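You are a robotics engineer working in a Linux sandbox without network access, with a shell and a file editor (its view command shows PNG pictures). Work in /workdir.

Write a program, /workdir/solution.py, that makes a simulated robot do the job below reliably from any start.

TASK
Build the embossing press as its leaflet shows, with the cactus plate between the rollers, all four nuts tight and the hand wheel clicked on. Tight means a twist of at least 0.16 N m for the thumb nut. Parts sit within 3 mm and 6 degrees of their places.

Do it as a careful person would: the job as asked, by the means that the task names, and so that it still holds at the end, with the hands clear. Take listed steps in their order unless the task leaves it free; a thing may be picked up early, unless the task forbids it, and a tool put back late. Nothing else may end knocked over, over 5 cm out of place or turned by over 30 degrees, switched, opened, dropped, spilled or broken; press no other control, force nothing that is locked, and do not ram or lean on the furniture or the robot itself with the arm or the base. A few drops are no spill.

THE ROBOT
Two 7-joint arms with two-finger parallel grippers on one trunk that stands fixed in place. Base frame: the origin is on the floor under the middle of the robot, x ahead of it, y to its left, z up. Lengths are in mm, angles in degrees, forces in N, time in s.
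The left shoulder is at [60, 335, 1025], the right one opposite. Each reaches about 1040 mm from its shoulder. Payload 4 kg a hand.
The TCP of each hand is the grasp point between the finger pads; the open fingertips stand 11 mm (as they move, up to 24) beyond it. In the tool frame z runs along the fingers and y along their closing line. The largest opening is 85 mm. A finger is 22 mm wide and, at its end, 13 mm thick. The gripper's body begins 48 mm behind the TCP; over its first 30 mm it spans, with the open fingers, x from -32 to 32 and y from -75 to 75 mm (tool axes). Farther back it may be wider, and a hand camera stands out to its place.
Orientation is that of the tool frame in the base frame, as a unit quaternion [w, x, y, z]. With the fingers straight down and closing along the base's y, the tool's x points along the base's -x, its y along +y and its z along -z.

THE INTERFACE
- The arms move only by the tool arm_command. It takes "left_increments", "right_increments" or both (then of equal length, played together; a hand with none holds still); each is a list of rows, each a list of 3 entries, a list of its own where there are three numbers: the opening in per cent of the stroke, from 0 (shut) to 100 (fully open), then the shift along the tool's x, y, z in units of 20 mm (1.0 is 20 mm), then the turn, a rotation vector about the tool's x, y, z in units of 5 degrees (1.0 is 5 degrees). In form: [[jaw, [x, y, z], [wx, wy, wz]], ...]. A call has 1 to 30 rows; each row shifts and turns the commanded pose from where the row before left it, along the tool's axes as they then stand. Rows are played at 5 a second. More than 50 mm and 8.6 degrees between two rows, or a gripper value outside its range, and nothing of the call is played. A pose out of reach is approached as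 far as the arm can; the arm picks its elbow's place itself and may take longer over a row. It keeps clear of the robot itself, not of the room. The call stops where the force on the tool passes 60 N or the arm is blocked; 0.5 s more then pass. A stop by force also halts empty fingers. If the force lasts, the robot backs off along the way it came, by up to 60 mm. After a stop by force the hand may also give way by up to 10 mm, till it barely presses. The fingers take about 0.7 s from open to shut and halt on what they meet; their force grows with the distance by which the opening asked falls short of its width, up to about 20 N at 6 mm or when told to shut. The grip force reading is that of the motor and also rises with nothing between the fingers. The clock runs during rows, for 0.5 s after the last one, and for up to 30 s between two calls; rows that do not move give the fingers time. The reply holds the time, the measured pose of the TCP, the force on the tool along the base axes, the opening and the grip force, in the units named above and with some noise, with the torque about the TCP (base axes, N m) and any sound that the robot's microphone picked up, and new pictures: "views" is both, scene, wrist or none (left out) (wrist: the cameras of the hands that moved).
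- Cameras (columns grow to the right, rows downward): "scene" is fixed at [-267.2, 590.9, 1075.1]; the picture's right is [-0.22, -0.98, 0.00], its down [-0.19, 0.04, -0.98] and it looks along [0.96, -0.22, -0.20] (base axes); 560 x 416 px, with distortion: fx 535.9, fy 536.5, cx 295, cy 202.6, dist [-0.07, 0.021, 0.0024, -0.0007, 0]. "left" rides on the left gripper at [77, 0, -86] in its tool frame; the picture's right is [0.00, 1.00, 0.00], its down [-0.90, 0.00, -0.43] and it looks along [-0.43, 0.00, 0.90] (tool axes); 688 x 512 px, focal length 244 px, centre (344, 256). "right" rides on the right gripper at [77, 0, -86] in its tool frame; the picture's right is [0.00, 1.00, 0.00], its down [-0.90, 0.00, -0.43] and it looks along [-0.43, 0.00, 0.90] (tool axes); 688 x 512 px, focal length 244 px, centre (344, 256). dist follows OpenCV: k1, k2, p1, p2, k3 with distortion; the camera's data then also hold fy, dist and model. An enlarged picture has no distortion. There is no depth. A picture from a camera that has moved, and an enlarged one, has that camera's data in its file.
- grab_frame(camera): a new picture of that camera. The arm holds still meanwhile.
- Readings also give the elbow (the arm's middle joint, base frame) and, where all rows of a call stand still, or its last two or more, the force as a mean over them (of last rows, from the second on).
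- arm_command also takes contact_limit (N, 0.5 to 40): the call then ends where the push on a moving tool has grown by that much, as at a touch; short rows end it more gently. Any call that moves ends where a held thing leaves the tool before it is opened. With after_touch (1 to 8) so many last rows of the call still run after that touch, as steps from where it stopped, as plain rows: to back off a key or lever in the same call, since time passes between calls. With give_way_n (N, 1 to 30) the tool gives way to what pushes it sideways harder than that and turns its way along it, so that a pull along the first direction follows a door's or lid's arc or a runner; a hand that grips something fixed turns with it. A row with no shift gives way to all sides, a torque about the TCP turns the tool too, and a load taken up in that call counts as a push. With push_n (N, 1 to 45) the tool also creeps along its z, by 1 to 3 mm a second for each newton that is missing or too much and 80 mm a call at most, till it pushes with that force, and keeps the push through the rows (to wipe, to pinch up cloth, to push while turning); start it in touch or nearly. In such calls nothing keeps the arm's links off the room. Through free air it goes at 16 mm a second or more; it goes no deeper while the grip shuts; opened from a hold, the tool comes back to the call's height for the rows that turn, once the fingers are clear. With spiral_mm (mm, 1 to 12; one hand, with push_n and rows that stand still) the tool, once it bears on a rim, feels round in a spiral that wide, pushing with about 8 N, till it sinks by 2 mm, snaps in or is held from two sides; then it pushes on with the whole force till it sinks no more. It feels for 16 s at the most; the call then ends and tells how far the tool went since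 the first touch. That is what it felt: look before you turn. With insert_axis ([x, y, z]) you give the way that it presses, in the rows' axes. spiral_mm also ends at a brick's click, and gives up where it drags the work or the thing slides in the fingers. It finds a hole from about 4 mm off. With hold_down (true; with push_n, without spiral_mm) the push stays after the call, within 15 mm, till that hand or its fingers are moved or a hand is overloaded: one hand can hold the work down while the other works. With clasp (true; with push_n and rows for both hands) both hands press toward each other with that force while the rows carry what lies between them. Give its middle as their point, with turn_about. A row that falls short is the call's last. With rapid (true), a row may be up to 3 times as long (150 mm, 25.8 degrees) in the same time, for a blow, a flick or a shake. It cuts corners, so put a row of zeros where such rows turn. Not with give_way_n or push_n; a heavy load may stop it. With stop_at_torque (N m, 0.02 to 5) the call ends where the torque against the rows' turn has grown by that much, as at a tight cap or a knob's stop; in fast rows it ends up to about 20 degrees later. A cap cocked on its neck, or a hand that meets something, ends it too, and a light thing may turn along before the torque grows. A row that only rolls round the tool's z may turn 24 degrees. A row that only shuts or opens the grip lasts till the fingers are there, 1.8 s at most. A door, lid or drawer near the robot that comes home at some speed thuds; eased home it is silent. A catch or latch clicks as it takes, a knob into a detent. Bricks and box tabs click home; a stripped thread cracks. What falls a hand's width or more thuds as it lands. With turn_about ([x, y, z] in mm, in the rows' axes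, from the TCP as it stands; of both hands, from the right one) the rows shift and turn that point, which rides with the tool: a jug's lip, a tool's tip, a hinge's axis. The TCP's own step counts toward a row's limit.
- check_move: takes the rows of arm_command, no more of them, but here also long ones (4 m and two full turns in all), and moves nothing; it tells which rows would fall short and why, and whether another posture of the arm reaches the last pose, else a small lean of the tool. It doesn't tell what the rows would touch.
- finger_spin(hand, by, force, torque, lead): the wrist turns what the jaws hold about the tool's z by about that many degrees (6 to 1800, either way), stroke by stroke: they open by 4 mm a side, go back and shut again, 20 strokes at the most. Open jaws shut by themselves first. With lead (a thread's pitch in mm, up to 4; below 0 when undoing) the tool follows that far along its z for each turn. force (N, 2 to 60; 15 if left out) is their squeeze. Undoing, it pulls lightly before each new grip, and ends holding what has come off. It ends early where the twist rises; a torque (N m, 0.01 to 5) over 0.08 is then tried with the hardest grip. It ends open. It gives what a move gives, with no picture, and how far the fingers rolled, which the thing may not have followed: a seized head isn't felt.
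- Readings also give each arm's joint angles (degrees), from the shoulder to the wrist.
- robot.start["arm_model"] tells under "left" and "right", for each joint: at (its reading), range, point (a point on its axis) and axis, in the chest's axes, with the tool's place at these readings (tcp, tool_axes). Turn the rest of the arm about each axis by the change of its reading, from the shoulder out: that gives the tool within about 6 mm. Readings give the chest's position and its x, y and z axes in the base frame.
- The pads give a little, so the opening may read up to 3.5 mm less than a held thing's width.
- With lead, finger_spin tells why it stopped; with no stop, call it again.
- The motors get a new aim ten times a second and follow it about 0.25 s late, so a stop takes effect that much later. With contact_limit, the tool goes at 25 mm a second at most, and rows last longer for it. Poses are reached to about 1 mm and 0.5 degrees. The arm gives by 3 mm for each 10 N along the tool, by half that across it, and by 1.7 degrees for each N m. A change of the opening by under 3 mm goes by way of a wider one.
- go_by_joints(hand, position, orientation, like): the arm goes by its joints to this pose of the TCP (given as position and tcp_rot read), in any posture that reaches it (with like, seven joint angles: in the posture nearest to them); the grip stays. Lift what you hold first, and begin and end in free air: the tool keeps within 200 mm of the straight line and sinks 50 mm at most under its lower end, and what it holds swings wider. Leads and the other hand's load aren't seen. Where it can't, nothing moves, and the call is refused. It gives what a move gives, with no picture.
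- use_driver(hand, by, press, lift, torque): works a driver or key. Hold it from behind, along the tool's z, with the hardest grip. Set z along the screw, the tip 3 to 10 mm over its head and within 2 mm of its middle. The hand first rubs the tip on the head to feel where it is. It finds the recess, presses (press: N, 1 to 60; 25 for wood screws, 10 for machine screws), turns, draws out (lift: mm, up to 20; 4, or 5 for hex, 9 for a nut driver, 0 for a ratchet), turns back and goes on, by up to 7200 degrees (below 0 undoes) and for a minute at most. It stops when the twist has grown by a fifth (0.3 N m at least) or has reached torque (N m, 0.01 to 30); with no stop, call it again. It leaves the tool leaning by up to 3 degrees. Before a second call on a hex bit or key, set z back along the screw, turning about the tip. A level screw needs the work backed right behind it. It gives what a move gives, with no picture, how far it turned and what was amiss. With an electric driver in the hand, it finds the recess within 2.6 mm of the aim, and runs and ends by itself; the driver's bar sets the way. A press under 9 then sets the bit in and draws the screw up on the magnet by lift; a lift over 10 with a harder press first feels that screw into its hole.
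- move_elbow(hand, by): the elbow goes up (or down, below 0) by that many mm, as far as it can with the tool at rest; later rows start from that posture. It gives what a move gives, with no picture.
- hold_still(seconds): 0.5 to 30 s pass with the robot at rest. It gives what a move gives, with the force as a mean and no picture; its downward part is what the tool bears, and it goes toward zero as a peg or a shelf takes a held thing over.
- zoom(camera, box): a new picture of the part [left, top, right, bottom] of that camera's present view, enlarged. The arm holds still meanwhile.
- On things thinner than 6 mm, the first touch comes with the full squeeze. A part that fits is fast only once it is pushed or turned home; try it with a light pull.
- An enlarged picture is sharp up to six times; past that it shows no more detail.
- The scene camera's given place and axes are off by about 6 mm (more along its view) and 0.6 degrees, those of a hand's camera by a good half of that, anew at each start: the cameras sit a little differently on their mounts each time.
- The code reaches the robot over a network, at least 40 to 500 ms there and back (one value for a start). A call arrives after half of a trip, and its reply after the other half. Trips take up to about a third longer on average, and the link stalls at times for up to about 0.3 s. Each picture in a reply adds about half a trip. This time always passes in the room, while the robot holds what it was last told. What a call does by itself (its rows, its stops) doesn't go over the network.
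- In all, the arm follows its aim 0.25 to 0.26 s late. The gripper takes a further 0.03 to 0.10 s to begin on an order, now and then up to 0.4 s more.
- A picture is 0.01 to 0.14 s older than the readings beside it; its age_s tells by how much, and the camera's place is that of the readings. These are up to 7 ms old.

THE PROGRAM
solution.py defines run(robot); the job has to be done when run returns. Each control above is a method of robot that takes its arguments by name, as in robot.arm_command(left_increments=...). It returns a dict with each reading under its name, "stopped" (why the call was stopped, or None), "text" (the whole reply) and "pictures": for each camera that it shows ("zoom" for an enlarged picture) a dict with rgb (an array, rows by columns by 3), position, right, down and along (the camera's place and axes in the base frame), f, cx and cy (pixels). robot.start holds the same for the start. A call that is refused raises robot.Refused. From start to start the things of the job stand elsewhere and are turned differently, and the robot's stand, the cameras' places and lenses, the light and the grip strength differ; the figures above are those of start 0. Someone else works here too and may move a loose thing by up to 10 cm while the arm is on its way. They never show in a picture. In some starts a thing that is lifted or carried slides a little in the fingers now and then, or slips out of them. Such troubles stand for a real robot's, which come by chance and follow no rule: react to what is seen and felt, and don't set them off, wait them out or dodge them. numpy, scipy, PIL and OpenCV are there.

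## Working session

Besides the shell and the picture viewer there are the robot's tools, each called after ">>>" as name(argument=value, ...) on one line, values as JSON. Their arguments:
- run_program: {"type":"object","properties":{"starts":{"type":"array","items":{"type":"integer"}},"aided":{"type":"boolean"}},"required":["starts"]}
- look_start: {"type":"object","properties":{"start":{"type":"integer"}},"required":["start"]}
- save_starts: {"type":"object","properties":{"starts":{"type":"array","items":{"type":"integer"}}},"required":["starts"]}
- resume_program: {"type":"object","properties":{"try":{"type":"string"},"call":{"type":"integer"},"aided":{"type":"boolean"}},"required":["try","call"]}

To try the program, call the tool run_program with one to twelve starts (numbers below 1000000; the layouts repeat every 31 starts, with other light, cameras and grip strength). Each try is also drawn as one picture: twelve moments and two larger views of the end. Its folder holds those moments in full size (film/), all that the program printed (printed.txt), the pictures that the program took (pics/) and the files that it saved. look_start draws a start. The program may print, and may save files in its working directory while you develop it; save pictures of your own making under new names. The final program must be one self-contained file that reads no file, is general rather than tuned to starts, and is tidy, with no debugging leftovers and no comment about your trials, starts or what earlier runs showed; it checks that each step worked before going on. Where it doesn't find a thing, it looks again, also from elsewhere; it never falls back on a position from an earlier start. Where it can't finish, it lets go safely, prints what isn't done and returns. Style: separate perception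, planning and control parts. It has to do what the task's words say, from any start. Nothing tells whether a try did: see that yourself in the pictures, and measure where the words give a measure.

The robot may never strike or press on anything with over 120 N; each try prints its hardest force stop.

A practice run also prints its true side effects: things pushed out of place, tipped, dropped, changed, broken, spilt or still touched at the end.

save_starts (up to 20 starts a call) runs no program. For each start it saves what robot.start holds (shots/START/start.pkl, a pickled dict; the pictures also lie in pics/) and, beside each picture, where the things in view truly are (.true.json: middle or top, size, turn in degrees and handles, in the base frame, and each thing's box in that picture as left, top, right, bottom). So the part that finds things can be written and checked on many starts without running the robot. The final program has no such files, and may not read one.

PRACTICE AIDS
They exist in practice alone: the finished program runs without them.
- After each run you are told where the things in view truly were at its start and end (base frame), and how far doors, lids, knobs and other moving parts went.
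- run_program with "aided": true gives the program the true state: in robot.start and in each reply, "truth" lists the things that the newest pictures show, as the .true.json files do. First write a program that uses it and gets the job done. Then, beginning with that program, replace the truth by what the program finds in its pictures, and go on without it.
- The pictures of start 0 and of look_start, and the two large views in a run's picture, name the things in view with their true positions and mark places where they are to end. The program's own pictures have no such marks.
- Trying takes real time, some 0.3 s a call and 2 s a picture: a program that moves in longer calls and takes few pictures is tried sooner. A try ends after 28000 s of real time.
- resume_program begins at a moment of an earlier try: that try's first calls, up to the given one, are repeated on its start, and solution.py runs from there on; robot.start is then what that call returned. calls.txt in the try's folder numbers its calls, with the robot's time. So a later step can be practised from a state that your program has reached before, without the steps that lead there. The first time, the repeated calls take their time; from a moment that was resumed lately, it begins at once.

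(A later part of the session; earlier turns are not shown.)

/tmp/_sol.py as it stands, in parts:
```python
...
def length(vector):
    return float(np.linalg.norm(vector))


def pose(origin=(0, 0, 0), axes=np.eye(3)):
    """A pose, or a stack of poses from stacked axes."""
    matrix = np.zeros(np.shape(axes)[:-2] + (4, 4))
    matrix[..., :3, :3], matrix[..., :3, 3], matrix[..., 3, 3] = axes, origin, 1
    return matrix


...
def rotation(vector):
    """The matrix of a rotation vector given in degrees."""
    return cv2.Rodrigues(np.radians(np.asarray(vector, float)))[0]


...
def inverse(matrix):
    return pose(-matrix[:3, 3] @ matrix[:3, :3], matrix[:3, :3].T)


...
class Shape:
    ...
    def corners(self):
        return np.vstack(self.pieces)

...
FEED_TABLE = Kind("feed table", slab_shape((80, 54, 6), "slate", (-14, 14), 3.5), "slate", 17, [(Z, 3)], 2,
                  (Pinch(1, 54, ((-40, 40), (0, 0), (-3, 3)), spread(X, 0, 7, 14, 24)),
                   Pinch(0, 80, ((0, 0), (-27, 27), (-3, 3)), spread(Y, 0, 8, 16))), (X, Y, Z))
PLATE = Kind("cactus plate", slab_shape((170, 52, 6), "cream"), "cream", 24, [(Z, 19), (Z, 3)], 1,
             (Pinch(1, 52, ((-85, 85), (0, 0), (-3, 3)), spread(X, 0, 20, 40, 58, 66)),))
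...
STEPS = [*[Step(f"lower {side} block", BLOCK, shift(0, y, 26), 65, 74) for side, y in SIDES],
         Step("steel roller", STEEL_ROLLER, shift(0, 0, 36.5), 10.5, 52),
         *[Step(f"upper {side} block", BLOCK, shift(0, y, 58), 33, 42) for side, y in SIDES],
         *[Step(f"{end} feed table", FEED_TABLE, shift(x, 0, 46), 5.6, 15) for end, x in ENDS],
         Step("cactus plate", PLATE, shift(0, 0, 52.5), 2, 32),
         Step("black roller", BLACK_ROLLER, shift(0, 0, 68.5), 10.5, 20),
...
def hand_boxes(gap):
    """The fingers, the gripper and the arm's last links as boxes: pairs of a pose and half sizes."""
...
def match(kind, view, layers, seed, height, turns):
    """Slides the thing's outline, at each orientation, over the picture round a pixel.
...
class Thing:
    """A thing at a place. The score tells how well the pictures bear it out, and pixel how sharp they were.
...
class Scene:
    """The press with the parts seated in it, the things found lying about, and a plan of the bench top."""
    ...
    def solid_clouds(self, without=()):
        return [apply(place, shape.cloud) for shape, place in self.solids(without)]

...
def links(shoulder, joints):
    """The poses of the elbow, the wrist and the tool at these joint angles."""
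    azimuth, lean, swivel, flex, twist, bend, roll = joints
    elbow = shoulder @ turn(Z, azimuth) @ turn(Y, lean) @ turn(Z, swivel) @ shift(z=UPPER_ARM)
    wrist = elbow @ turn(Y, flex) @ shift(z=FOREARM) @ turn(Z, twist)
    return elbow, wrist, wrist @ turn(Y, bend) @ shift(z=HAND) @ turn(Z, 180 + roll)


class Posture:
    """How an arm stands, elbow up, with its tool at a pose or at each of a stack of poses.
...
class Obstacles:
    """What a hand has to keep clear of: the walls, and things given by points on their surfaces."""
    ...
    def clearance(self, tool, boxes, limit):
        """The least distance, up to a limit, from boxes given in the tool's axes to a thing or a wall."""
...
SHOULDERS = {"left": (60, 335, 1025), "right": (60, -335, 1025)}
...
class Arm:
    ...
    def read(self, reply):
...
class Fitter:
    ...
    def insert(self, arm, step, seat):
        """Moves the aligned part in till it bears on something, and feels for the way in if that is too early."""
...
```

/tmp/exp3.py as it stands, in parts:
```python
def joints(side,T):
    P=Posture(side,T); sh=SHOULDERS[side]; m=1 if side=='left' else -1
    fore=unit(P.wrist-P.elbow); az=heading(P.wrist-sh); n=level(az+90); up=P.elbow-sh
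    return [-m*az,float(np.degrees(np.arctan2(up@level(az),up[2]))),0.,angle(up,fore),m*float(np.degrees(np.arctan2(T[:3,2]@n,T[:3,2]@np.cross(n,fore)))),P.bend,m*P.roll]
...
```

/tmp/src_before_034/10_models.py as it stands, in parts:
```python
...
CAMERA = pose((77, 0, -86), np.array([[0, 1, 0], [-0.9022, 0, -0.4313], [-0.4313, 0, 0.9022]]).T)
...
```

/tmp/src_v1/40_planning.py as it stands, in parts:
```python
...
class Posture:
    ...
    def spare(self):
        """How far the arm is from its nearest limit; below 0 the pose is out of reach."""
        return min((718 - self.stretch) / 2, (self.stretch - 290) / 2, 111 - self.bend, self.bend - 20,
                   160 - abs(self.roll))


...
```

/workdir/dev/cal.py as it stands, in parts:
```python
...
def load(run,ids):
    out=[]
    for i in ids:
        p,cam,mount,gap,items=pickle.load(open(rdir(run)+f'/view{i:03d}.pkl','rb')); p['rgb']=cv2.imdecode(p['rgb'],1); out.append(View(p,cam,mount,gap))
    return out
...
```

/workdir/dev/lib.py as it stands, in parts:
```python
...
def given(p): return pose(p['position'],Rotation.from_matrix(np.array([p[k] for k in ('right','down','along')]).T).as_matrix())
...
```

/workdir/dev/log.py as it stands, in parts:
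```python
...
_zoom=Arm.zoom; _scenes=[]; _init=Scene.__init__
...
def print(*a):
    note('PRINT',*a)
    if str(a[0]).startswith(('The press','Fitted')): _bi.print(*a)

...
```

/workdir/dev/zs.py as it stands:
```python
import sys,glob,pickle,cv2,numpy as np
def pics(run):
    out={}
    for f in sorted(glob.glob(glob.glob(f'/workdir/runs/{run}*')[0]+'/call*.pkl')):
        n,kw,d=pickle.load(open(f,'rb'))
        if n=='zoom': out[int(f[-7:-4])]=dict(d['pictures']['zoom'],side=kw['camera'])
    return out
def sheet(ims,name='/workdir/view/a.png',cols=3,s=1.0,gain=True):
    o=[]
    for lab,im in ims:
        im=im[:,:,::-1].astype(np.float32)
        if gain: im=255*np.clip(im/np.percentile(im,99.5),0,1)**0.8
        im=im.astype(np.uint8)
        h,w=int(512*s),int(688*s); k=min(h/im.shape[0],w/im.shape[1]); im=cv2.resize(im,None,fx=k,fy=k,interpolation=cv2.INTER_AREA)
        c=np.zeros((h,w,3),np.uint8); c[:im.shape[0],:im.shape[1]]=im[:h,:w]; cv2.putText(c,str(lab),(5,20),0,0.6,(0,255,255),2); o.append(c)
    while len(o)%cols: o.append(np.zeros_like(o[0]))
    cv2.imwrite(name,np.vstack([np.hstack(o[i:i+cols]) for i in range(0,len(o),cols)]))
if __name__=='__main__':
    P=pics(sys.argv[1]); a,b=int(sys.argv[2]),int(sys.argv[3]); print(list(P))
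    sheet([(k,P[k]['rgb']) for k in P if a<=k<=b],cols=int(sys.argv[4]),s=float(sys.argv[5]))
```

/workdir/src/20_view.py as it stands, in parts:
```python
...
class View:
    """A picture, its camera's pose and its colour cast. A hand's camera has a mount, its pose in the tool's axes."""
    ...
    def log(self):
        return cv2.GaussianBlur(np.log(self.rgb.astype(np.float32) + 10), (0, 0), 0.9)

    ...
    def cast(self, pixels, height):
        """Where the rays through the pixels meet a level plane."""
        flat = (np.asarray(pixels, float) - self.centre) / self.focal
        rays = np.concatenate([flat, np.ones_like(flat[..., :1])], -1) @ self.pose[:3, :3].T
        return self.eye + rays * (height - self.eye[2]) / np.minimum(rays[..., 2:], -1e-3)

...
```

View /workdir/view/a.png

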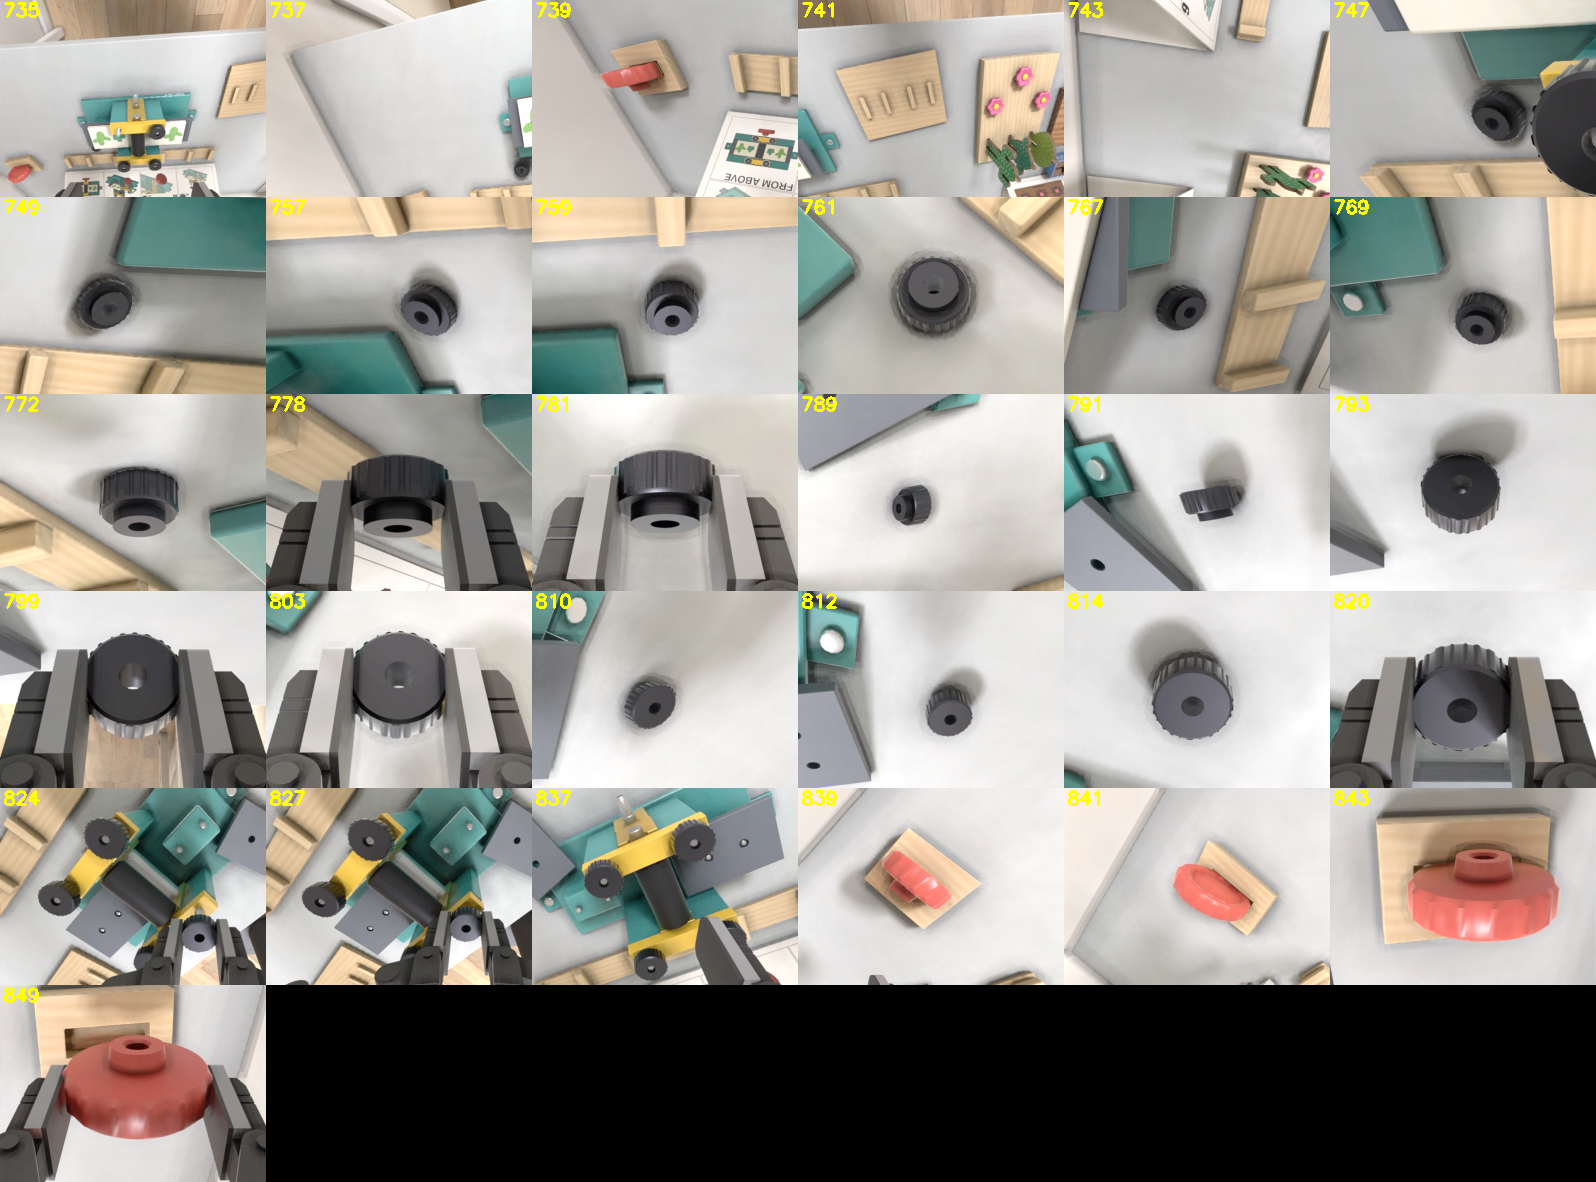

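```bash
cd /workdir; export OMP_NUM_THREADS=1 OPENBLAS_NUM_THREADS=1; cat src/40_planning.py
```

```text
# ======================================================================================
# Planning: reach, clearance and paths
# ======================================================================================

UPPER_ARM, FOREARM, HAND = 421.0, 314.4, 309.5
JOINT_RADIUS = 62.0
LIFT = 30.0
WALLS = np.array([[-1, 0, 0, BENCH_RIGHT - 4], [0, -1, 0, BENCH_BACK - 4]])


def links(shoulder, joints):
    """The poses of the elbow, the wrist and the tool at these joint angles."""
    azimuth, lean, swivel, flex, twist, bend, roll = joints
    elbow = shoulder @ turn(Z, azimuth) @ turn(Y, lean) @ turn(Z, swivel) @ shift(z=UPPER_ARM)
    wrist = elbow @ turn(Y, flex) @ shift(z=FOREARM) @ turn(Z, twist)
    return elbow, wrist, wrist @ turn(Y, bend) @ shift(z=HAND) @ turn(Z, 180 + roll)


class Posture:
    """How an arm stands, elbow up, with its tool at a pose or at each of a stack of poses.

    spare tells how far it is from its nearest limit; below 0 the pose is out of reach.
    """

    def __init__(self, shoulder, tool):
        tool = inverse(shoulder) @ tool
        fingers = tool[..., :3, 2]
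        wrist = tool[..., :3, 3] - HAND * fingers
        stretch, azimuth = np.linalg.norm(wrist, axis=-1), heading(wrist)
        along = (UPPER_ARM ** 2 - FOREARM ** 2 + stretch ** 2) / (2 * stretch)
        lean = angle(wrist, Z) - np.degrees(np.arccos(np.minimum(along / UPPER_ARM, 1)))
        radians = np.radians(lean)[..., None]
        elbow = UPPER_ARM * (np.sin(radians) * level(azimuth) + np.cos(radians) * Z)
        forearm, sideways = unit(wrist - elbow), level(azimuth + 90)
        twist = arctan(dot(fingers, sideways), dot(fingers, np.cross(sideways, forearm)))
        bend = angle(forearm, fingers)
        self.roll = -arctan(dot(forearm, tool[..., :3, 1]), dot(forearm, tool[..., :3, 0]))
        self.joints = np.stack([azimuth, lean, 0 * lean, angle(elbow, forearm), twist, bend, self.roll], -1)
        self.spare = np.min([(729 - stretch) / 2.6, (stretch - 290) / 2, 111 - bend, bend - 20, 125 - abs(twist),
                             163 - abs(self.roll), 120 - abs(azimuth)], 0)


class Obstacles:
    """What a hand has to keep clear of: the walls, and things given by points on their surfaces."""

    def __init__(self, clouds):
        points = np.vstack([np.zeros((0, 3)), *clouds])
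        self.points = points[points[:, 2].argsort()]
        self.heights = self.points[:, 2].copy()

    def near(self, point, radius, above=-np.inf):
        return Obstacles([self.points[(np.linalg.norm(self.points - point, axis=1) < radius) & (self.heights > above)]])

    def clearance(self, tool, boxes, limit):
        """The least distance, up to a limit, from boxes given in the tool's axes to a thing or a wall."""
        places, halves = (np.array(column) for column in zip(*boxes))
        centres, axes = places[:, :3, 3], places[:, :3, :3]
        planes = np.vstack([WALLS, (0, 0, 1, 0)]) @ tool
        gaps = (planes[:, 3] + centres @ planes[:, :3].T - (abs(planes[:, :3] @ axes) * halves[:, None]).sum(2)).min(0)
        extents = (abs(axes) * halves[:, None]).sum(2) + limit
        local = apply(inverse(tool), self.points[self.heights.searchsorted(gaps[-1] - limit):])
        for k, (low, high) in enumerate(zip((centres - extents).min(0), (centres + extents).max(0))):
            local = local[(local[:, k] > low) & (local[:, k] < high)]
        box, point = np.nonzero((abs(local - centres[:, None]) < extents[:, None]).all(2))
        beyond = abs(np.einsum("ij,ijk->ik", local[point] - centres[box], axes[box])) - halves[box]
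        distances = np.linalg.norm(np.maximum(beyond, 0), axis=1) + np.minimum(beyond.max(1), 0)
        return float(min(gaps[:-1].min(), distances.min(initial=limit)))


def height_over_bench(tool, boxes):
    """How far the lowest of the boxes is above the bench, for a tool pose or a stack of them."""
    up = tool[..., 2, :3]
    return tool[..., 2, 3] + np.min([up @ place[:3, 3] - abs(up @ place[:3, :3]) @ half for place, half in boxes], 0)


def bones(shoulder, joints):
    """Points along an arm, from its shoulder to its tool."""
    points = [link[:3, 3] for link in (shoulder, *links(shoulder, joints))]
    return np.vstack([np.linspace(a, b, 6) for a, b in itertools.pairwise(points)])


def arm_room(arm, joints):
    """How clear an arm's elbow and wrist are of the walls, and its links of the trunk and the resting arm."""
    points = bones(arm.shoulder, joints)
    walls = (points[[5, 11]] @ WALLS[:, :3].T + WALLS[:, 3]).min() - JOINT_RADIUS
    return min(walls, np.linalg.norm(points[:, None] - arm.beside, axis=2).min() - 2 * JOINT_RADIUS)


def held_box(kind, hold):
    """A box round a thing in the hand; hold is the thing's pose in the tool's axes."""
    low, high = kind.shape.corners.min(0), kind.shape.corners.max(0)
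    return hold @ pose((low + high) / 2), (high - low) / 2


def lift_for(thing, obstacles):
    """The straight move that lifts a thing clear: upward, and aslant where something overhangs it."""
    def room(way):
        box = [held_box(thing.kind, np.eye(4))]
        return min(above.clearance(moved(thing.place, share * way), box, 4.0) for share in np.linspace(0.25, 1, 7))

    above = obstacles.near(thing.position, thing.kind.radius + 60, thing.position[2] + 3)
    ways = [LIFT * Z] + [LIFT * Z + aside * level(a) for aside in (7, 14, 24) for a in range(0, 360, 45)]
    return max(ways, key=lambda way: room(way) - 0.06 * length(way[:2]))


def hazard(points):
    """How much may come of a load's falling from points: more from high up, onto the press or near the bench's edge."""
    x, y, z = np.moveaxis(points, -1, 0)
    near_edge, over_press = ramp(y, BENCH_FRONT + 120, BENCH_FRONT + 20), ramp(abs(x), 120, 80) * ramp(abs(y), 70, 35)
    return (1 + (np.maximum(z - 35, 0) / 25) ** 1.5) * (1 + 1.5 * near_edge + 2 * over_press)


@dataclass
class Stop:
    """A pose of the tool on a route, with the arm's joint angles there."""
    tool: np.ndarray
    joints: np.ndarray


class Routes:
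    """Finds a clear way for an arm to a goal, as low as may be, as a list of stops for moves by the joints.

    Near an end that has less room than the margin, so much room is enough. A load is kept low over the bench.
    """

    MARGIN = 12.0
    OPEN_AIR = np.array([0, -70, 200])

    def __init__(self, arm, goal, obstacles):
        self.arm, self.shoulder, self.boxes, self.obstacles = arm, arm.shoulder, arm.boxes, obstacles
        self.ends = Stop(arm.aim, arm.joints), Stop(goal, Posture(arm.shoulder, goal).joints)
        self.brink = min(BENCH_FRONT + 40, arm.aim[1, 3] - 20, goal[1, 3] - 20) if arm.load else -np.inf
        self.needs = [self.room(end) - 1.5 for end in self.ends]

    def first(self):
        """The stops after the start on the first clear way; none if there is no way."""
        goal, hand = self.ends[1].tool, hand_boxes(round(self.arm.gap))
        if min(height_over_bench(goal, hand), self.obstacles.clearance(goal, hand, 1)) < -2:
            return []
        way = self.arm.load and self.safest() or self.plainest() or self.shortened(self.explored())
        return way[1:]

    def stop(self, tool):
        posture = Posture(self.shoulder, tool)
        return Stop(tool, posture.joints) if posture.spare > -2 else None

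    def room(self, stop):
        return min(self.obstacles.clearance(stop.tool, self.boxes, self.MARGIN + 3),
                   height_over_bench(stop.tool, self.boxes), arm_room(self.arm, stop.joints))

    def passable(self, a, b, tight=np.inf):
        """Whether the joints can swing evenly from one stop to the other. The ends are tight within a distance."""
        errors = [stop.tool[:3, 3] - links(self.shoulder, stop.joints)[2][:3, 3] for stop in (a, b)]
        count = int(max(abs(b.joints - a.joints).max() / 6, difference(a.tool, b.tool)[0] / 14)) + 2
        for share in sorted(np.arange(1, count + 1) / count, key=lambda share: round(share * count) % 4):
            joints = a.joints + share * (b.joints - a.joints)
            tool = moved(links(self.shoulder, joints)[2], errors[0] + share * (errors[1] - errors[0]))
            needs = [need for end, need in zip(self.ends, self.needs) if length((tool - end.tool)[:3, 3]) < tight]
            sinks = tool[2, 3] < min(a.tool[2, 3], b.tool[2, 3]) - 45
            if sinks or tool[1, 3] < self.brink or self.room(Stop(tool, joints)) < min([self.MARGIN, *needs]):
                return False
        return True

    def lifted(self, tool, height):
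        """The pose raised to a height, and drawn in as far as the arm's reach needs."""
        tool = moved(tool, max(0.0, height - tool[2, 3]) * Z)
        inward = unit((self.shoulder - tool)[:3, 3] * [1, 1, 0])
        return moved(tool, 2.8 * max(0.0, 2 - Posture(self.shoulder, tool).spare) * inward)

    def plain(self):
        """Yields the poses between the ends of the plain ways: straight, lifted, and along the bench's front."""
        start, goal = (end.tool for end in self.ends)
        yield []
        for height in min(start[2, 3], goal[2, 3]) + np.array([25, 50, 85, 130, 190, 260]):
            first, last = self.lifted(start, height), self.lifted(goal, height)
            yield from ([first], [last], [first, last])
            out, back = (pose((np.clip(tool[0, 3], -260, 120), -40, height), tool[:3, :3]) for tool in (start, goal))
            for middle in ([out], [back], [out, back]):
                yield from (middle, [first, *middle, last])

    def plainest(self):
        for tight, tools in itertools.product((80, np.inf), self.plain()):
            stops = [self.stop(tool) for tool in tools if min(difference(tool, end.tool)[0] for end in self.ends) > 5]
            way = [self.ends[0], *stops, self.ends[1]]
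            if all(stops) and all(self.passable(*leg, tight) for leg in itertools.pairwise(way)):
                return way
        return []

    def underside(self, tool):
        """The point below the load's middle that is level with its lowest point."""
        return np.r_[(tool @ self.arm.load.hold)[:2, 3], height_over_bench(tool, self.boxes[-1:])]

    def lattice(self):
        """The ends, and clear stops for a load over them and round the press."""
        start, goal = (end.tool for end in self.ends)
        first, last = self.underside(start), self.underside(goal)
        heights = {45, 70, 92, 110}
        points = itertools.product((-175, -110, last[0], 110, 175), (-85, last[1], 90), heights)
        tools = [moved(goal, point - last) for point in points] + [moved(start, (h - first[2]) * Z) for h in heights]
        return [*self.ends, *(stop for stop in map(self.stop, tools) if stop and self.room(stop) > self.MARGIN)]

    def safest(self):
        """The way through the lattice with the least hazard to the load. Legs are checked as they are wanted."""
        stops = self.lattice()
        points = np.array([self.underside(stop.tool) for stop in stops])
        legs = np.linspace(points[:, None], points[None], 15)
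        costs = 60 + hazard(legs).mean(0) * np.linalg.norm(legs[-1] - legs[0], axis=2)
        passable = functools.cache(lambda a, b: self.passable(stops[a], stops[b], 80))
        for _ in range(300):
            totals, following = dijkstra(costs.T, indices=1, return_predecessors=True)
            if np.isinf(totals[0]):
                break
            way = [0]
            while way[-1] != 1:
                way.append(following[way[-1]])
            blocked = next((leg for leg in itertools.pairwise(way) if not passable(*leg)), None)
            if blocked is None:
                return [stops[k] for k in way]
            costs[blocked] = np.inf
        return []

    def explored(self):
        """A way made of short steps that grow at random from both ends toward open air till two meet, if they do."""
        random = np.random.default_rng(0)
        trees = [[[end]] for end in self.ends]
        for side in (0, 1) * 200:
            own, other = trees[side], trees[1 - side][-1]
            way = own[-1 - int(len(own) * random.random() ** 4)]
            tool = way[-1].tool
            step = 25 * unit(self.OPEN_AIR - tool[:3, 3]) + random.normal(0, 20, 3)
            stop = self.stop(pose(tool[:3, 3] + step, rotation(random.normal(0, 6, 3)) @ tool[:3, :3]))
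            if stop and self.passable(way[-1], stop):
                own.append([*way, stop])
                if self.passable(stop, other[-1]):
                    return other + own[-1][::-1] if side else own[-1] + other[::-1]
        return []

    def shortened(self, way):
        if len(way) < 3:
            return way
        farthest = next((k for k in range(len(way) - 1, 1, -1) if self.passable(way[0], way[k], 250)), 1)
        return way[:1] + self.shortened(way[farthest:])


@functools.cache
def glances():
    """Directions from a camera to its target, each with tool axes that show the target above the fingers."""
    sights = [-Z] + [rotation(slant * level(a)) @ -Z for slant in (12, 24, 36, 48) for a in range(0, 360, 30)]
    turns = [CAMERA[:3, :3] @ rotation(bearing * Y) @ rotation(elevation * X)
             for elevation, bearing in ((28, 0), (20, 0), (12, 0), (15, 30), (15, -30))]
    found = [(sight, pointing(sight, level(azimuth + 7)) @ rotation(90 * Z) @ camera.T)
             for sight in sights for azimuth in range(0, 360, 20) for camera in turns]
    return tuple(np.array(column) for column in zip(*found))


def viewpoints(arm, points, distance, obstacles, hidden, earlier=(), wish=None):
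    """Yields tool poses from which the hand's camera sees the points, the most fitting first.

    hidden tells what share of the points things hide from an eye. The camera keeps away from the
    lines of sight of the earlier eyes. wish adds a cost for tool poses and their postures.
    """
    target = points.mean(0)
    sights, axes = glances()
    tools = pose(target - distance * sights - axes @ CAMERA[:3, 3], axes)
    cameras, posture = tools @ CAMERA, Posture(arm.shoulder, tools)
    right, down, depth = np.moveaxis((points - cameras[:, None, :3, 3]) @ cameras[:, :3, :3], 2, 0)
    lost = ((down > 0.09 * depth) | (down < -depth) | (abs(right) > 1.35 * depth)).mean(1)
    cost = (200 * lost + 0.6 * angle(sights, -Z) + 0.3 * angle(axes[:, :, 2], -Z)
            + 2 * np.maximum(0, 12 - posture.spare) + abs(posture.joints - arm.joints).max(1) / 5
            + (wish(tools, posture) if wish else 0))
    for eye in earlier:
        cost += 3 * np.maximum(0, 32 - angle(sights, unit(target - eye)))
    distinct, which = np.unique(sights, axis=0, return_inverse=True)
    cost += 150 * np.array([hidden(points, target - distance * sight) for sight in distinct])[which.ravel()]
    boxes = hand_boxes(FULL_GAP)
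    usable = np.nonzero((posture.spare > 3) & (height_over_bench(tools, boxes) > 35))[0]
    for k in usable[cost[usable].argsort()][:600]:
        if arm_room(arm, posture.joints[k]) > 20 and obstacles.clearance(tools[k], boxes, 20) >= 20:
            yield tools[k]


def parking_poses(arm):
    """Poses that keep an idle arm out of the other's way, the most fitting first."""
    rated = []
    for azimuth in range(-70, 41, 10):
        direction = level(azimuth * arm.outward)
        tool = arm.shoulder @ pose(310 * direction + 60 * Z, pointing(-Z, direction))
        rated.append((-Obstacles([]).clearance(tool, hand_boxes(FULL_GAP), 110) - 0.2 * azimuth, azimuth, tool))
    return [tool for _, _, tool in sorted(rated)]


def rest_of_robot(other):
    """Points on the trunk and on the other arm at its rest."""
    trunk = apply(other.base, np.linspace((0, 0, 900), (0, 0, 1400), 8))
    return np.vstack([trunk, bones(other.shoulder, Posture(other.shoulder, parking_poses(other)[0]).joints)])
```

```bash
cd /workdir; export OMP_NUM_THREADS=1 OPENBLAS_NUM_THREADS=1; cat > /tmp/p1.py <<'EOF'
import sys; sys.path.insert(0,'/workdir/dev')
from lib import *
F=pose((520,378.5,740),rotation(-45*Z))
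for n in (749,757,759,761,767,769,772,778,781,789,791,793,799,803):
    p=json.load(open(f'/workdir/runs/034_start232/pics/{n}_zoom.json')); T=inverse(F)@given(p)@inverse(CAMERA)
    print(n,T[:3,3].round(1),'x',T[:3,0].round(2),'y',T[:3,1].round(2),'z',T[:3,2].round(2))
EOF
python3 /tmp/p1.py; sed -n 700,728p runs/034_start232/calls.txt; sed -n 225,278p src/10_models.py
```

```text
749 [170.6 121.1  78.1] x [ 0.04 -0.99 -0.1 ] y [-0.99 -0.02 -0.15] z [ 0.15  0.1  -0.98]
757 [204.5  14.8  72.1] x [ 0.05  0.97 -0.22] y [ 1.   -0.05 -0.01] z [-0.02 -0.22 -0.97]
759 [123.2  53.4  87.6] x [ 0.06  0.92 -0.38] y [ 1.   -0.05  0.03] z [ 0.01 -0.38 -0.92]
761 [160.8  29.   65.6] x [-0.41  0.44  0.8 ] y [ 0.7   0.72 -0.03] z [-0.59  0.55 -0.6 ]
767 [163.8 -32.   58.1] x [-0.98  0.18 -0.08] y [0.17 0.98 0.08] z [ 0.1   0.07 -0.99]
769 [141.2  75.3  85.5] x [-0.93  0.14 -0.34] y [ 0.22  0.95 -0.21] z [ 0.3  -0.27 -0.92]
772 [161.3  43.9  61.1] x [ 0.69 -0.39 -0.61] y [-0.49 -0.87  0.  ] z [-0.53  0.3  -0.79]
778 [134.7  58.4  56.1] x [ 0.69 -0.39 -0.61] y [-0.49 -0.87  0.  ] z [-0.53  0.3  -0.79]
781 [170.1 -44.6  53.2] x [0.   0.61 0.8 ] y [ 1. -0. -0.] z [ 0.    0.8  -0.61]
789 [ 205.8 -114.9   64.1] x [-0.98  0.18 -0.09] y [0.17 0.98 0.08] z [ 0.1   0.06 -0.99]
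791 [244.4 -94.9  54.3] x [0.16 0.99 0.04] y [ 0.98 -0.15 -0.11] z [-0.11  0.05 -0.99]
793 [170.2  11.8  65.3] x [ 0.01  0.87 -0.49] y [ 1.   -0.01  0.  ] z [-0.   -0.49 -0.87]
799 [170.6 -10.6  59.7] x [-0.01  0.87 -0.5 ] y [ 1.    0.01 -0.  ] z [ 0.01 -0.5  -0.87]
803 [181.1 -41.6  51.3] x [-0.25  0.42  0.87] y [0.86 0.5  0.01] z [-0.44  0.75 -0.49]
700 2095.7 s go_by_joints
701 2095.8 s zoom
702 2097.5 s arm_command
703 2098.7 s arm_command
704 2100.2 s arm_command
705 2102.6 s arm_command
706 2106.1 s go_by_joints
707 2106.2 s zoom
708 2108.9 s go_by_joints
709 2109.1 s zoom
710 2115.3 s go_by_joints
711 2123.7 s go_by_joints
712 2123.8 s zoom
713 2125.3 s arm_command
714 2127.9 s arm_command
715 2129.8 s arm_command
716 2130.8 s arm_command
717 2132.7 s arm_command
718 2132.9 s zoom
719 2144.3 s go_by_joints
720 2144.4 s zoom
721 2147.0 s arm_command
722 2148.2 s arm_command
723 2150.0 s arm_command
724 2151.4 s arm_command
725 2152.5 s go_by_joints
726 2155.1 s go_by_joints
727 2157.9 s go_by_joints
728 2158.0 s zoom
         Step("cactus plate", PLATE, shift(0, 0, 52.5), 2, 32),
         Step("black roller", BLACK_ROLLER, shift(0, 0, 68.5), 10.5, 20),
         *[Step(f"{side} cap bar", CAP_BAR, shift(0, y, 80), 21, 28) for side, y in SIDES],
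         *[Step(f"thumb nut {k + 1}", NUT, shift(x, y, 92), 11, 19) for k, (x, y) in enumerate(STUDS)],
         Step("hand wheel", WHEEL, shift(0, -70.75, 36.5), 16, 24, (0, 1, 0))]


# The hand, in the tool's axes.

CAMERA = pose((77, 0, -86), np.array([[0, 1, 0], [-0.9022, 0, -0.4313], [-0.4313, 0, 0.9022]]).T)
FULL_GAP = 85.4


def fingertip(gap):
    """How far beyond the grasp point the fingertips stand at this opening."""
    return np.sqrt(57.15 ** 2 - (gap / 2 - 4.9) ** 2) - 32.0


@functools.cache
def hand_boxes(gap):
    """The fingers, the gripper and the arm's last links as boxes: pairs of a pose and half sizes."""
    def box(xs, ys, zs):
        spans = np.array([xs, ys, zs], float)
        return pose(spans.mean(1)), abs(spans[:, 1] - spans[:, 0]) / 2

    def link(start, end, half_x, half_thickness):
        start, end = np.array([0, *start], float), np.array([0, *end], float)
        along = unit(end - start)
        return (pose((start + end) / 2, np.array([X, np.cross(along, X), along]).T),
                np.array([half_x, half_thickness, length(end - start) / 2]))

    tip, half = fingertip(gap), gap / 2
    boxes = []
    for s in SIGNS:
        boxes += [box((-11, 11), (half * s, (half + 8) * s), (tip - 38, tip)),
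                  box((-11, 11), ((half + 6) * s, (half + 13.5) * s), (tip - 45, tip - 4)),
                  box((-14, 14), ((half + 4) * s, (half + 32) * s), (tip - 60, tip - 40)),
                  link(((half + 8) * s, tip - 43), (12.7 * s, -83), 19.5, 6),
                  box((-14, 14), (min(half + 20, 58) * s, 76 * s), (-97, -34))]
    return boxes + [box((-32, 32), (-40, 40), (-90, -47)),
                    box((-41, 41), (-41, 41), (-128, -76)),
                    box((-56, -38), (-16, 16), (-114, -75)),
                    box((38, 102), (-18, 18), (-128, -75)),
                    box((-48, 90), (-48, 48), (-250, -128))]


@functools.cache
def hand_shape(gap):
    """What the hand's own camera sees of the gripper."""
    shape = Shape().box((-21, 21), (-30, 30), (-88, -45), "hand", edges=False)
    for place, half in hand_boxes(gap)[:10]:
        shape.piece(apply(place, list(itertools.product(*zip(-half, half)))), "hand")
    return shape
```

```bash
cd /workdir; export OMP_NUM_THREADS=1 OPENBLAS_NUM_THREADS=1; cat > /tmp/p2.py <<'EOF'
import sys; sys.path.insert(0,'/workdir/dev')
from lib import *
F=pose((520,378.5,740),rotation(-45*Z)); base=inverse(F); sh=base@pose(SHOULDERS['left'])
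T={}
for n in (761,767,769,772,778,781,789,791,793,799,803):
    p=json.load(open(f'/workdir/runs/034_start232/pics/{n}_zoom.json')); T[n]=inverse(F)@given(p)@inverse(CAMERA)
    P=Posture(sh,T[n]); print(n,P.joints.round(0),P.spare.round(1))
sc=Scene()
for s in STEPS[:-2]: sc.seated[s]=Thing(s.kind,s.seat)
ob=Obstacles(sc.solid_clouds())
for a,b in ((778,781),(769,772),(781,789)):
    ja,jb=Posture(sh,T[a]).joints,Posture(sh,T[b]).joints; print(a,b)
    for s in np.linspace(0,1,9):
        t=links(sh,ja+s*(jb-ja))[2]; print('  ',t[:3,3].round(0),t[:3,2].round(2),round(ob.clearance(t,hand_boxes(24),60),1))
print([ (s.name,s.seat[:3,3]) for s in STEPS if s.kind in(PLATE,FEED_TABLE)], PLATE.shape.corners.max(0))
EOF
python3 /tmp/p2.py; python3 - <<'EOF'
import cv2,numpy as np
ims=[cv2.imread(f'/workdir/runs/034_start232/pics/{n}_zoom.png') for n in (767,772,778,781)]
f=cv2.imread('/workdir/runs/034_start232/film/09_2144s.png'); g=cv2.imread('/workdir/runs/034_start232/film/10_2684s.png'); h=cv2.imread('/workdir/runs/034_start232/film/08_1724s.png')
c=lambda f:cv2.resize(f[130:300,270:498],(688,512),interpolation=cv2.INTER_CUBIC)
b=lambda im:(255*np.clip(im/np.percentile(im,99.5),0,1)**.7).astype(np.uint8)
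cv2.imwrite('/workdir/view/a.png',np.vstack([np.hstack([b(c(h)),b(c(f))]),np.hstack([b(ims[2]),b(ims[3])])]))
EOF
```

```text
761 [ -26.   73.    0.   48.   45.   91. -129.] 19.8
767 [ -10.   45.    0.   89.   -0.   40. -134.] 19.5
769 [  11.   55.    0.   64.  -26.   66. -101.] 40.0
772 [-19.  71.   0.  40.  30.  92.  50.] 13.9
778 [-17.  69.   0.  47.  31.  87.  50.] 20.2
781 [ -37.   55.    0.  102.   80.   53. -150.] 12.8
789 [ -20.   44.    0.   90.    1.   40. -146.] 17.1
791 [-22.  56.   0.  64.   6.  65. -61.] 39.3
793 [  3.  71.   0.  36. -19.  96. -39.] 11.1
799 [  2.  68.   0.  44. -20.  91. -40.] 17.5
803 [ -37.   70.    0.   66.   54.   83. -140.] 23.3
778 781
   [135.  58.  56.] [-0.53  0.3  -0.79] 19.8
   [133.  58.  59.] [-0.53  0.41 -0.74] 18.1
   [134.  56.  63.] [-0.51  0.51 -0.69] 21.5
   [139.  51.  66.] [-0.46  0.61 -0.65] 30.4
   [146.  42.  68.] [-0.38  0.69 -0.61] 39.7
   [155.  28.  69.] [-0.3   0.75 -0.59] 37.8
   [163.   9.  66.] [-0.2   0.79 -0.58] 35.7
   [168. -15.  61.] [-0.1   0.81 -0.58] 34.8
   [170. -45.  53.] [ 0.    0.8  -0.61] 42.4
769 772
   [141.  75.  85.] [ 0.3  -0.27 -0.92] 43.4
   [140.  59.  69.] [ 0.17 -0.28 -0.95] 25.0
   [138.  47.  56.] [ 0.03 -0.25 -0.97] 18.4
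   [136.  41.  46.] [-0.09 -0.21 -0.97] 12.3
   [135.  38.  40.] [-0.21 -0.14 -0.97] 13.7
   [137.  38.  39.] [-0.32 -0.05 -0.95] 14.4
   [141.  40.  42.] [-0.41  0.06 -0.91] 18.2
   [149.  43.  49.] [-0.48  0.18 -0.86] 29.7
   [161.  44.  61.] [-0.53  0.3  -0.79] 12.1
781 789
   [170. -45.  53.] [ 0.    0.8  -0.61] 42.4
   [147. -46.  46.] [-0.09  0.73 -0.68] 20.8
   [131. -53.  39.] [-0.16  0.65 -0.75] 9.4
   [124. -65.  33.] [-0.19  0.54 -0.82] 6.4
   [126. -78.  30.] [-0.19  0.44 -0.88] 18.7
   [136. -92.  30.] [-0.16  0.33 -0.93] 35.8
   [ 153. -104.   36.] [-0.09  0.23 -0.97] 57.2
   [ 177. -112.   47.] [-0.01  0.14 -0.99] 60.0
   [ 206. -115.   64.] [ 0.1   0.06 -0.99] 60.0
[('right feed table', array([58.,  0., 46.])), ('left feed table', array([-58.,   0.,  46.])), ('cactus plate', array([ 0. ,  0. , 52.5]))] [85. 26.  3.]
```

View /workdir/view/a.png

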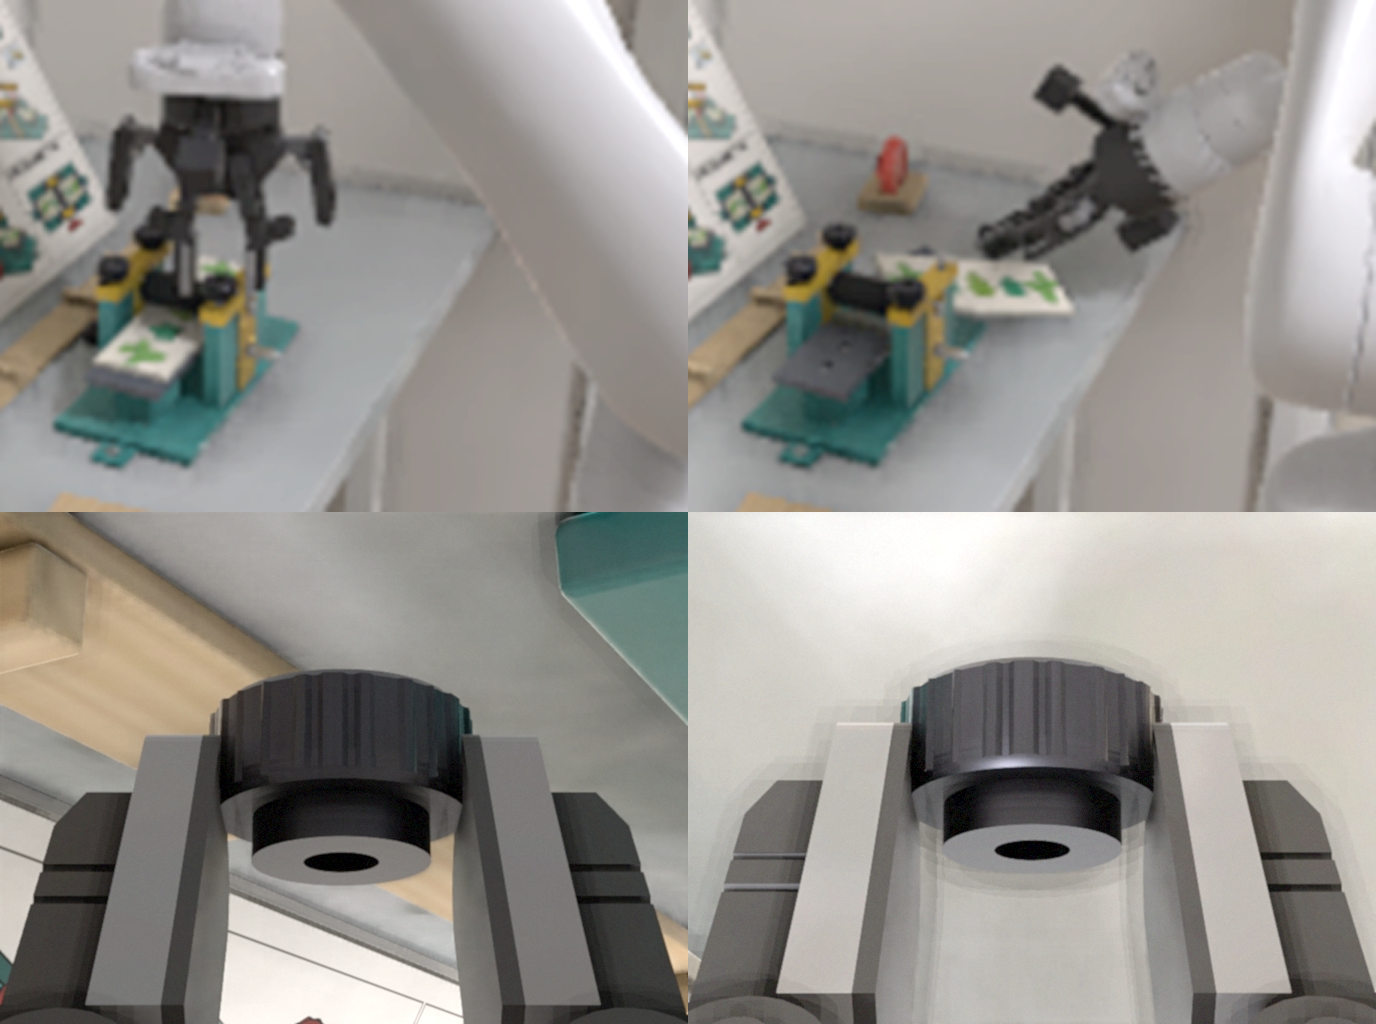

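```bash
cd /workdir; export OMP_NUM_THREADS=1 OPENBLAS_NUM_THREADS=1; cat > /tmp/p3.py <<'EOF'
import sys,re; sys.path.insert(0,'/workdir/dev')
from lib import *
# offsets between picture numbers and call numbers, against refusals
for d in ['033_start222','033_start245','032_start214']:
    d='/workdir/runs/'+d
    pics=sorted(int(f.split('/')[-1].split('_')[0]) for f in glob.glob(d+'/pics/*_zoom.png'))
    L=open(d+'/log.txt').read().split('\n'); k=0; off=0; ref=0; buf=[]; shown=0
    for l in L:
        if l.startswith('refused'): ref+=1
        if l.startswith(('#','refused','route')): buf.append(l[:230])
        m=re.match(r'#(\d+) zoom',l)
        if m:
            o=pics[k]-int(m[1]); k+=1
            if o!=off and shown<3: print(d[-12:],'offset',off,'->',o,'refusals',ref); print('\n'.join('     '+b for b in buf[-5:])); shown+=1
            off=o; buf=[]
    print(d,off,ref)
F=pose((520,378.5,740),rotation(-45*Z))
p=json.load(open('/workdir/runs/034_start232/pics/000_scene.json')); p['rgb']=np.zeros((416,560,3),np.uint8); v=View(p,inverse(F)@given(p))
px=(np.array([(333.6,215.7),(390,217),(397,233.6)])-(51,0))*416/400
for z in (6,25,50):
    q=v.cast(px,z); print(z,q.round(0),length(q[0]-q[1]),length(q[1]-q[2]))
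EOF
python3 /tmp/p3.py
```

```text
033_start222 offset 0 -> 2 refusals 0
     #1 go_by_joints {'hand': 'left'} t=7.3 r2.4 c4 [506.0, 308.4, 1096.0] F[0.6, -0.7, 0.5] T[-0.02, 0.02, -0.02] gap 85.1 j7 64.4 j6 87.6 
     #2 go_by_joints {'hand': 'left'} t=11.6 r1.8 c4 [298.6, 534.4, 1085.9] F[-0.5, -0.1, 0.3] T[0.0, 0.05, 0.01] gap 85.1 j7 1.1 j6 80.5 
     route [-3.6 -68.2 207.0 87.0 -5.6 180.0]
     #3 go_by_joints {'hand': 'right'} t=19.3 r2.4 c6 [406.9, -395.1, 946.9] F[0.4, 0.4, 0.1] T[0.01, 0.01, 0.01] gap 85.1 j7 -44.3 j6 50.2 
     #4 zoom {} t=None r1.3 c6  
033_start222 offset 2 -> 3 refusals 0
     route [-122.2 -20.3 163.0 87.6 10.0 177.5]
     #7 go_by_joints {'hand': 'right'} t=28.4 r1.1 c7 [520.4, -348.6, 902.3] F[0.2, -0.7, 0.5] T[-0.05, -0.02, -0.04] gap 85.1 j7 -39.7 j6 68.0 
     #8 zoom {} t=None r1.2 c7  
033_start222 offset 3 -> 4 refusals 0
     route [94.0 16.6 186.1 138.7 -5.1 162.7]
     #9 go_by_joints {'hand': 'right'} t=32.6 r1.3 c8 [395.1, -526.6, 925.5] F[0.6, 0.3, 0.0] T[0.01, 0.0, -0.01] gap 85.1 j7 5.5 j6 37.6 
     #10 zoom {} t=None r1.2 c8  
/workdir/runs/033_start222 70 5
033_start245 offset 0 -> 2 refusals 0
     route [-686.8 -336.1 345.0 130.3 -0.0 180.0]
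     #1 go_by_joints {'hand': 'left'} t=11.0 r3.3 c4 [297.7, 533.2, 1085.7] F[0.0, -0.2, 0.2] T[0.0, -0.04, 0.02] gap 85.4 j7 1.3 j6 80.7 
     route [-3.6 -68.2 207.0 87.0 -5.6 180.0]
     #2 go_by_joints {'hand': 'right'} t=19.7 r2.6 c6 [562.2, -150.1, 946.8] F[0.7, -0.3, 0.1] T[-0.03, 0.01, -0.02] gap 85.2 j7 -24.6 j6 60.8 
     #3 zoom {} t=None r1.1 c6  
033_start245 offset 2 -> 3 refusals 0
     route [-33.2 -14.9 197.9 26.9 6.4 179.4]
     #4 go_by_joints {'hand': 'right'} t=24.8 r1.6 c7 [625.8, -112.0, 939.1] F[0.9, 0.0, 0.3] T[0.0, 0.03, 0.02] gap 85.2 j7 -78.6 j6 79.6 
     #5 zoom {} t=None r1.2 c7  
033_start245 offset 3 -> 4 refusals 0
     route [96.8 -21.4 183.6 118.3 -7.1 163.0]
     #8 go_by_joints {'hand': 'right'} t=31.4 r1.0 c7 [618.2, -242.9, 923.5] F[-0.1, 0.2, -0.1] T[0.01, 0.0, -0.02] gap 85.2 j7 -0.4 j6 50.9 
     #9 zoom {} t=None r1.0 c7  
/workdir/runs/033_start245 62 1
032_start214 offset 0 -> 2 refusals 0
     #2 go_by_joints {'hand': 'left'} t=11.6 r2.0 c4 [296.6, 534.5, 1085.2] F[0.2, 0.8, 0.3] T[0.03, 0.0, 0.03] gap 85.6 j7 1.1 j6 80.6 
     route [-3.6 -68.2 207.0 87.0 -5.6 180.0]
     #3 go_by_joints {'hand': 'right'} t=17.0 r2.3 c5 [520.4, -297.0, 984.3] F[0.6, -0.7, 0.0] T[0.01, 0.01, 0.02] gap 85.0 j7 -85.6 j6 72.3 
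     #4 go_by_joints {'hand': 'right'} t=21.1 r2.4 c5 [566.9, -147.0, 946.6] F[-0.6, 0.6, 0.9] T[0.0, 0.02, -0.01] gap 85.0 j7 -25.5 j6 61.3 
     #5 zoom {} t=None r1.3 c5  
032_start214 offset 2 -> 3 refusals 0
     route [-33.2 -14.9 197.9 26.9 6.4 179.4]
     #6 go_by_joints {'hand': 'right'} t=26.9 r1.8 c7 [620.0, -116.5, 936.6] F[-0.6, 0.1, 0.0] T[0.01, 0.04, 0.01] gap 85.0 j7 -78.5 j6 78.6 
     #7 zoom {} t=None r1.1 c7  
032_start214 offset 3 -> 4 refusals 0
     route [121.7 -6.3 164.9 117.6 -6.9 175.0]
     #10 go_by_joints {'hand': 'right'} t=35.1 r1.4 c7 [627.5, -272.2, 906.4] F[0.2, -0.5, 0.7] T[0.0, 0.01, 0.02] gap 85.0 j7 18.7 j6 53.3 
     #11 zoom {} t=None r1.1 c7  
/workdir/runs/032_start214 71 1
6 [[ 138.   56.    6.]
 [ 189.  -72.    6.]
 [ 116. -113.    6.]] 138.0611517810686 83.87174119486288
25 [[ 104.   41.   25.]
 [ 153.  -83.   25.]
 [  83. -123.   25.]] 132.99028017109313 80.79120169611477
50 [[  59.   20.   50.]
 [ 106.  -98.   50.]
 [  39. -135.   50.]] 126.31808068428326 76.73786025039345
```

```bash
cd /workdir; export OMP_NUM_THREADS=1 OPENBLAS_NUM_THREADS=1; cat > /tmp/p4.py <<'EOF'
import sys,re,glob,pickle,numpy as np
np.set_printoptions(precision=1,suppress=True,linewidth=200)
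rows=[]
for d in sorted(glob.glob('/workdir/runs/03[0-3]_*')):
    fs=sorted(glob.glob(d+'/call*.pkl'),key=lambda f:int(f.split('call')[-1][:-4]))
    if not fs: continue
    cpu={int(m[1]):float(m[2]) for m in re.finditer(r'#(\d+) .*? c(\d+) ',open(d+'/log.txt').read())}
    prev=None
    for f in fs:
        i=int(f.split('call')[-1][:-4]); n,kw,r=pickle.load(open(f,'rb'))
        if n=='go_by_joints' and prev is not None and prev[0]=='go_by_joints':
            s=kw['hand']; dj=np.array(r[s+'_joint angles'])-prev[2][s+'_joint angles']
            rows.append((r['t']-prev[2]['t'],abs(dj[:6]).max(),abs(dj[6]),d[14:],i,dj,np.array(r[s+'_joint angles'])-kw['like'],cpu.get(i,0)-cpu.get(i-1,0)))
        prev=(n,kw,r)
rows=[r for r in rows if r[-1]<=1]
A=np.array([r[:3] for r in rows]); print(len(A))
for lo,hi in ((0,20),(20,50),(50,90),(90,130),(130,170),(170,220),(220,330)):
    m=(A[:,2]>=lo)&(A[:,2]<hi)
    if m.any(): print('roll',lo,hi,m.sum(),np.percentile(A[m,0],[5,50,95,100]))
rows.sort(key=lambda r:-r[0]/(1.5+max(r[1],r[2])/25))
for r in rows[:6]: print(round(r[0],1),*r[3:])
rows.sort(key=lambda r:-abs(r[6]).max())
print('largest differences between reached and asked joints')
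for r in rows[:6]: print(round(r[0],1),*r[3:])
EOF
python3 /tmp/p4.py
```

```text
3877
roll 0 20 2681 [1.  1.7 3.1 4.7]
roll 20 50 709 [2.2 2.8 3.5 4.5]
roll 50 90 351 [3.5 4.3 5.4 6.6]
roll 90 130 83 [5.5 6.4 8.  8.7]
roll 130 170 30 [7.4 8.2 9.4 9.5]
roll 170 220 19 [ 9.6 10.4 11.3 11.9]
roll 220 330 4 [12.3 12.9 14.3 14.5]
2.3 031_start196 197 [ 0.5 -0.5  1.2  0.1 -0.9  0.7  0.3] [-0.7  0.3 -0.5 -0.9  0.7  0.5 -0.2] 1.0
5.9 030_start185 559 [ 56.5  45.8  -6.6 -25.9   0.  -19.9 -63.3] [-0.5 -0.3  0.2  0.5 -0.1 -0.1  0.6] 1.0
3.8 030_start188 2 [ 28.7  17.   12.5 -10.7   7.   -4.2  27.7] [-2.6  1.4 -1.5 -1.2  0.4  0.   1.1] 1.0
4.2 031_start192 2 [ 36.8   8.9   2.8   3.4   1.8 -14.3  33.7] [-1.7  0.5 -1.  -0.8 -0.1  0.3  0.7] 1.0
6.1 030_start190 2 [ 13.3 -17.8 -31.5  23.3  20.8 -12.8  72.7] [ 2.2  0.   3.6  0.  -0.7 -0.   1.7] 1.0
4.5 032_start209 2 [ 37.8  25.7  15.8  -7.2  11.3 -17.2  44.4] [-6.3  1.2 -6.  -1.3  0.9  0.2 -0.1] 1.0
largest differences between reached and asked joints
3.0 031_start198 425 [-14.6 -10.2  -3.7  11.3 -11.4 -19.5  23.6] [   2.9  -24.2   -2.2   43.8   38.1  -60.2 -123.1] 0.0
1.2 031_start198 872 [ 0.  -1.   0.1  2.  -0.2 -1.   0.3] [ -1.6  24.7   0.3 -45.2   2.6  20.3  -2.5] 0.0
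3.3 033_start245 258 [ -6.4  -7.1   0.8  16.1   3.9 -13.  -48.3] [  3.8   5.   -0.3 -11.2  -3.    9.   34.9] 0.0
1.2 030_start188 307 [ 0.3  0.1 -0.1 -0.2 -0.1  0.1 -0.6] [-23.3  -4.4  -2.3   9.4   2.   -5.3  34.2] 0.0
1.1 032_start213 402 [ 1.  -0.6 -0.5  1.4  0.  -0.7  0.5] [-20.5  10.9   0.5 -24.3  -0.8  13.8  -6.9] 0.0
6.8 031_start198 762 [ -2.2  -3.9 -10.1   6.6  12.    5.3 131. ] [-13.    4.6  -8.9 -22.  -22.7  14.8   3.8] 0.0
```

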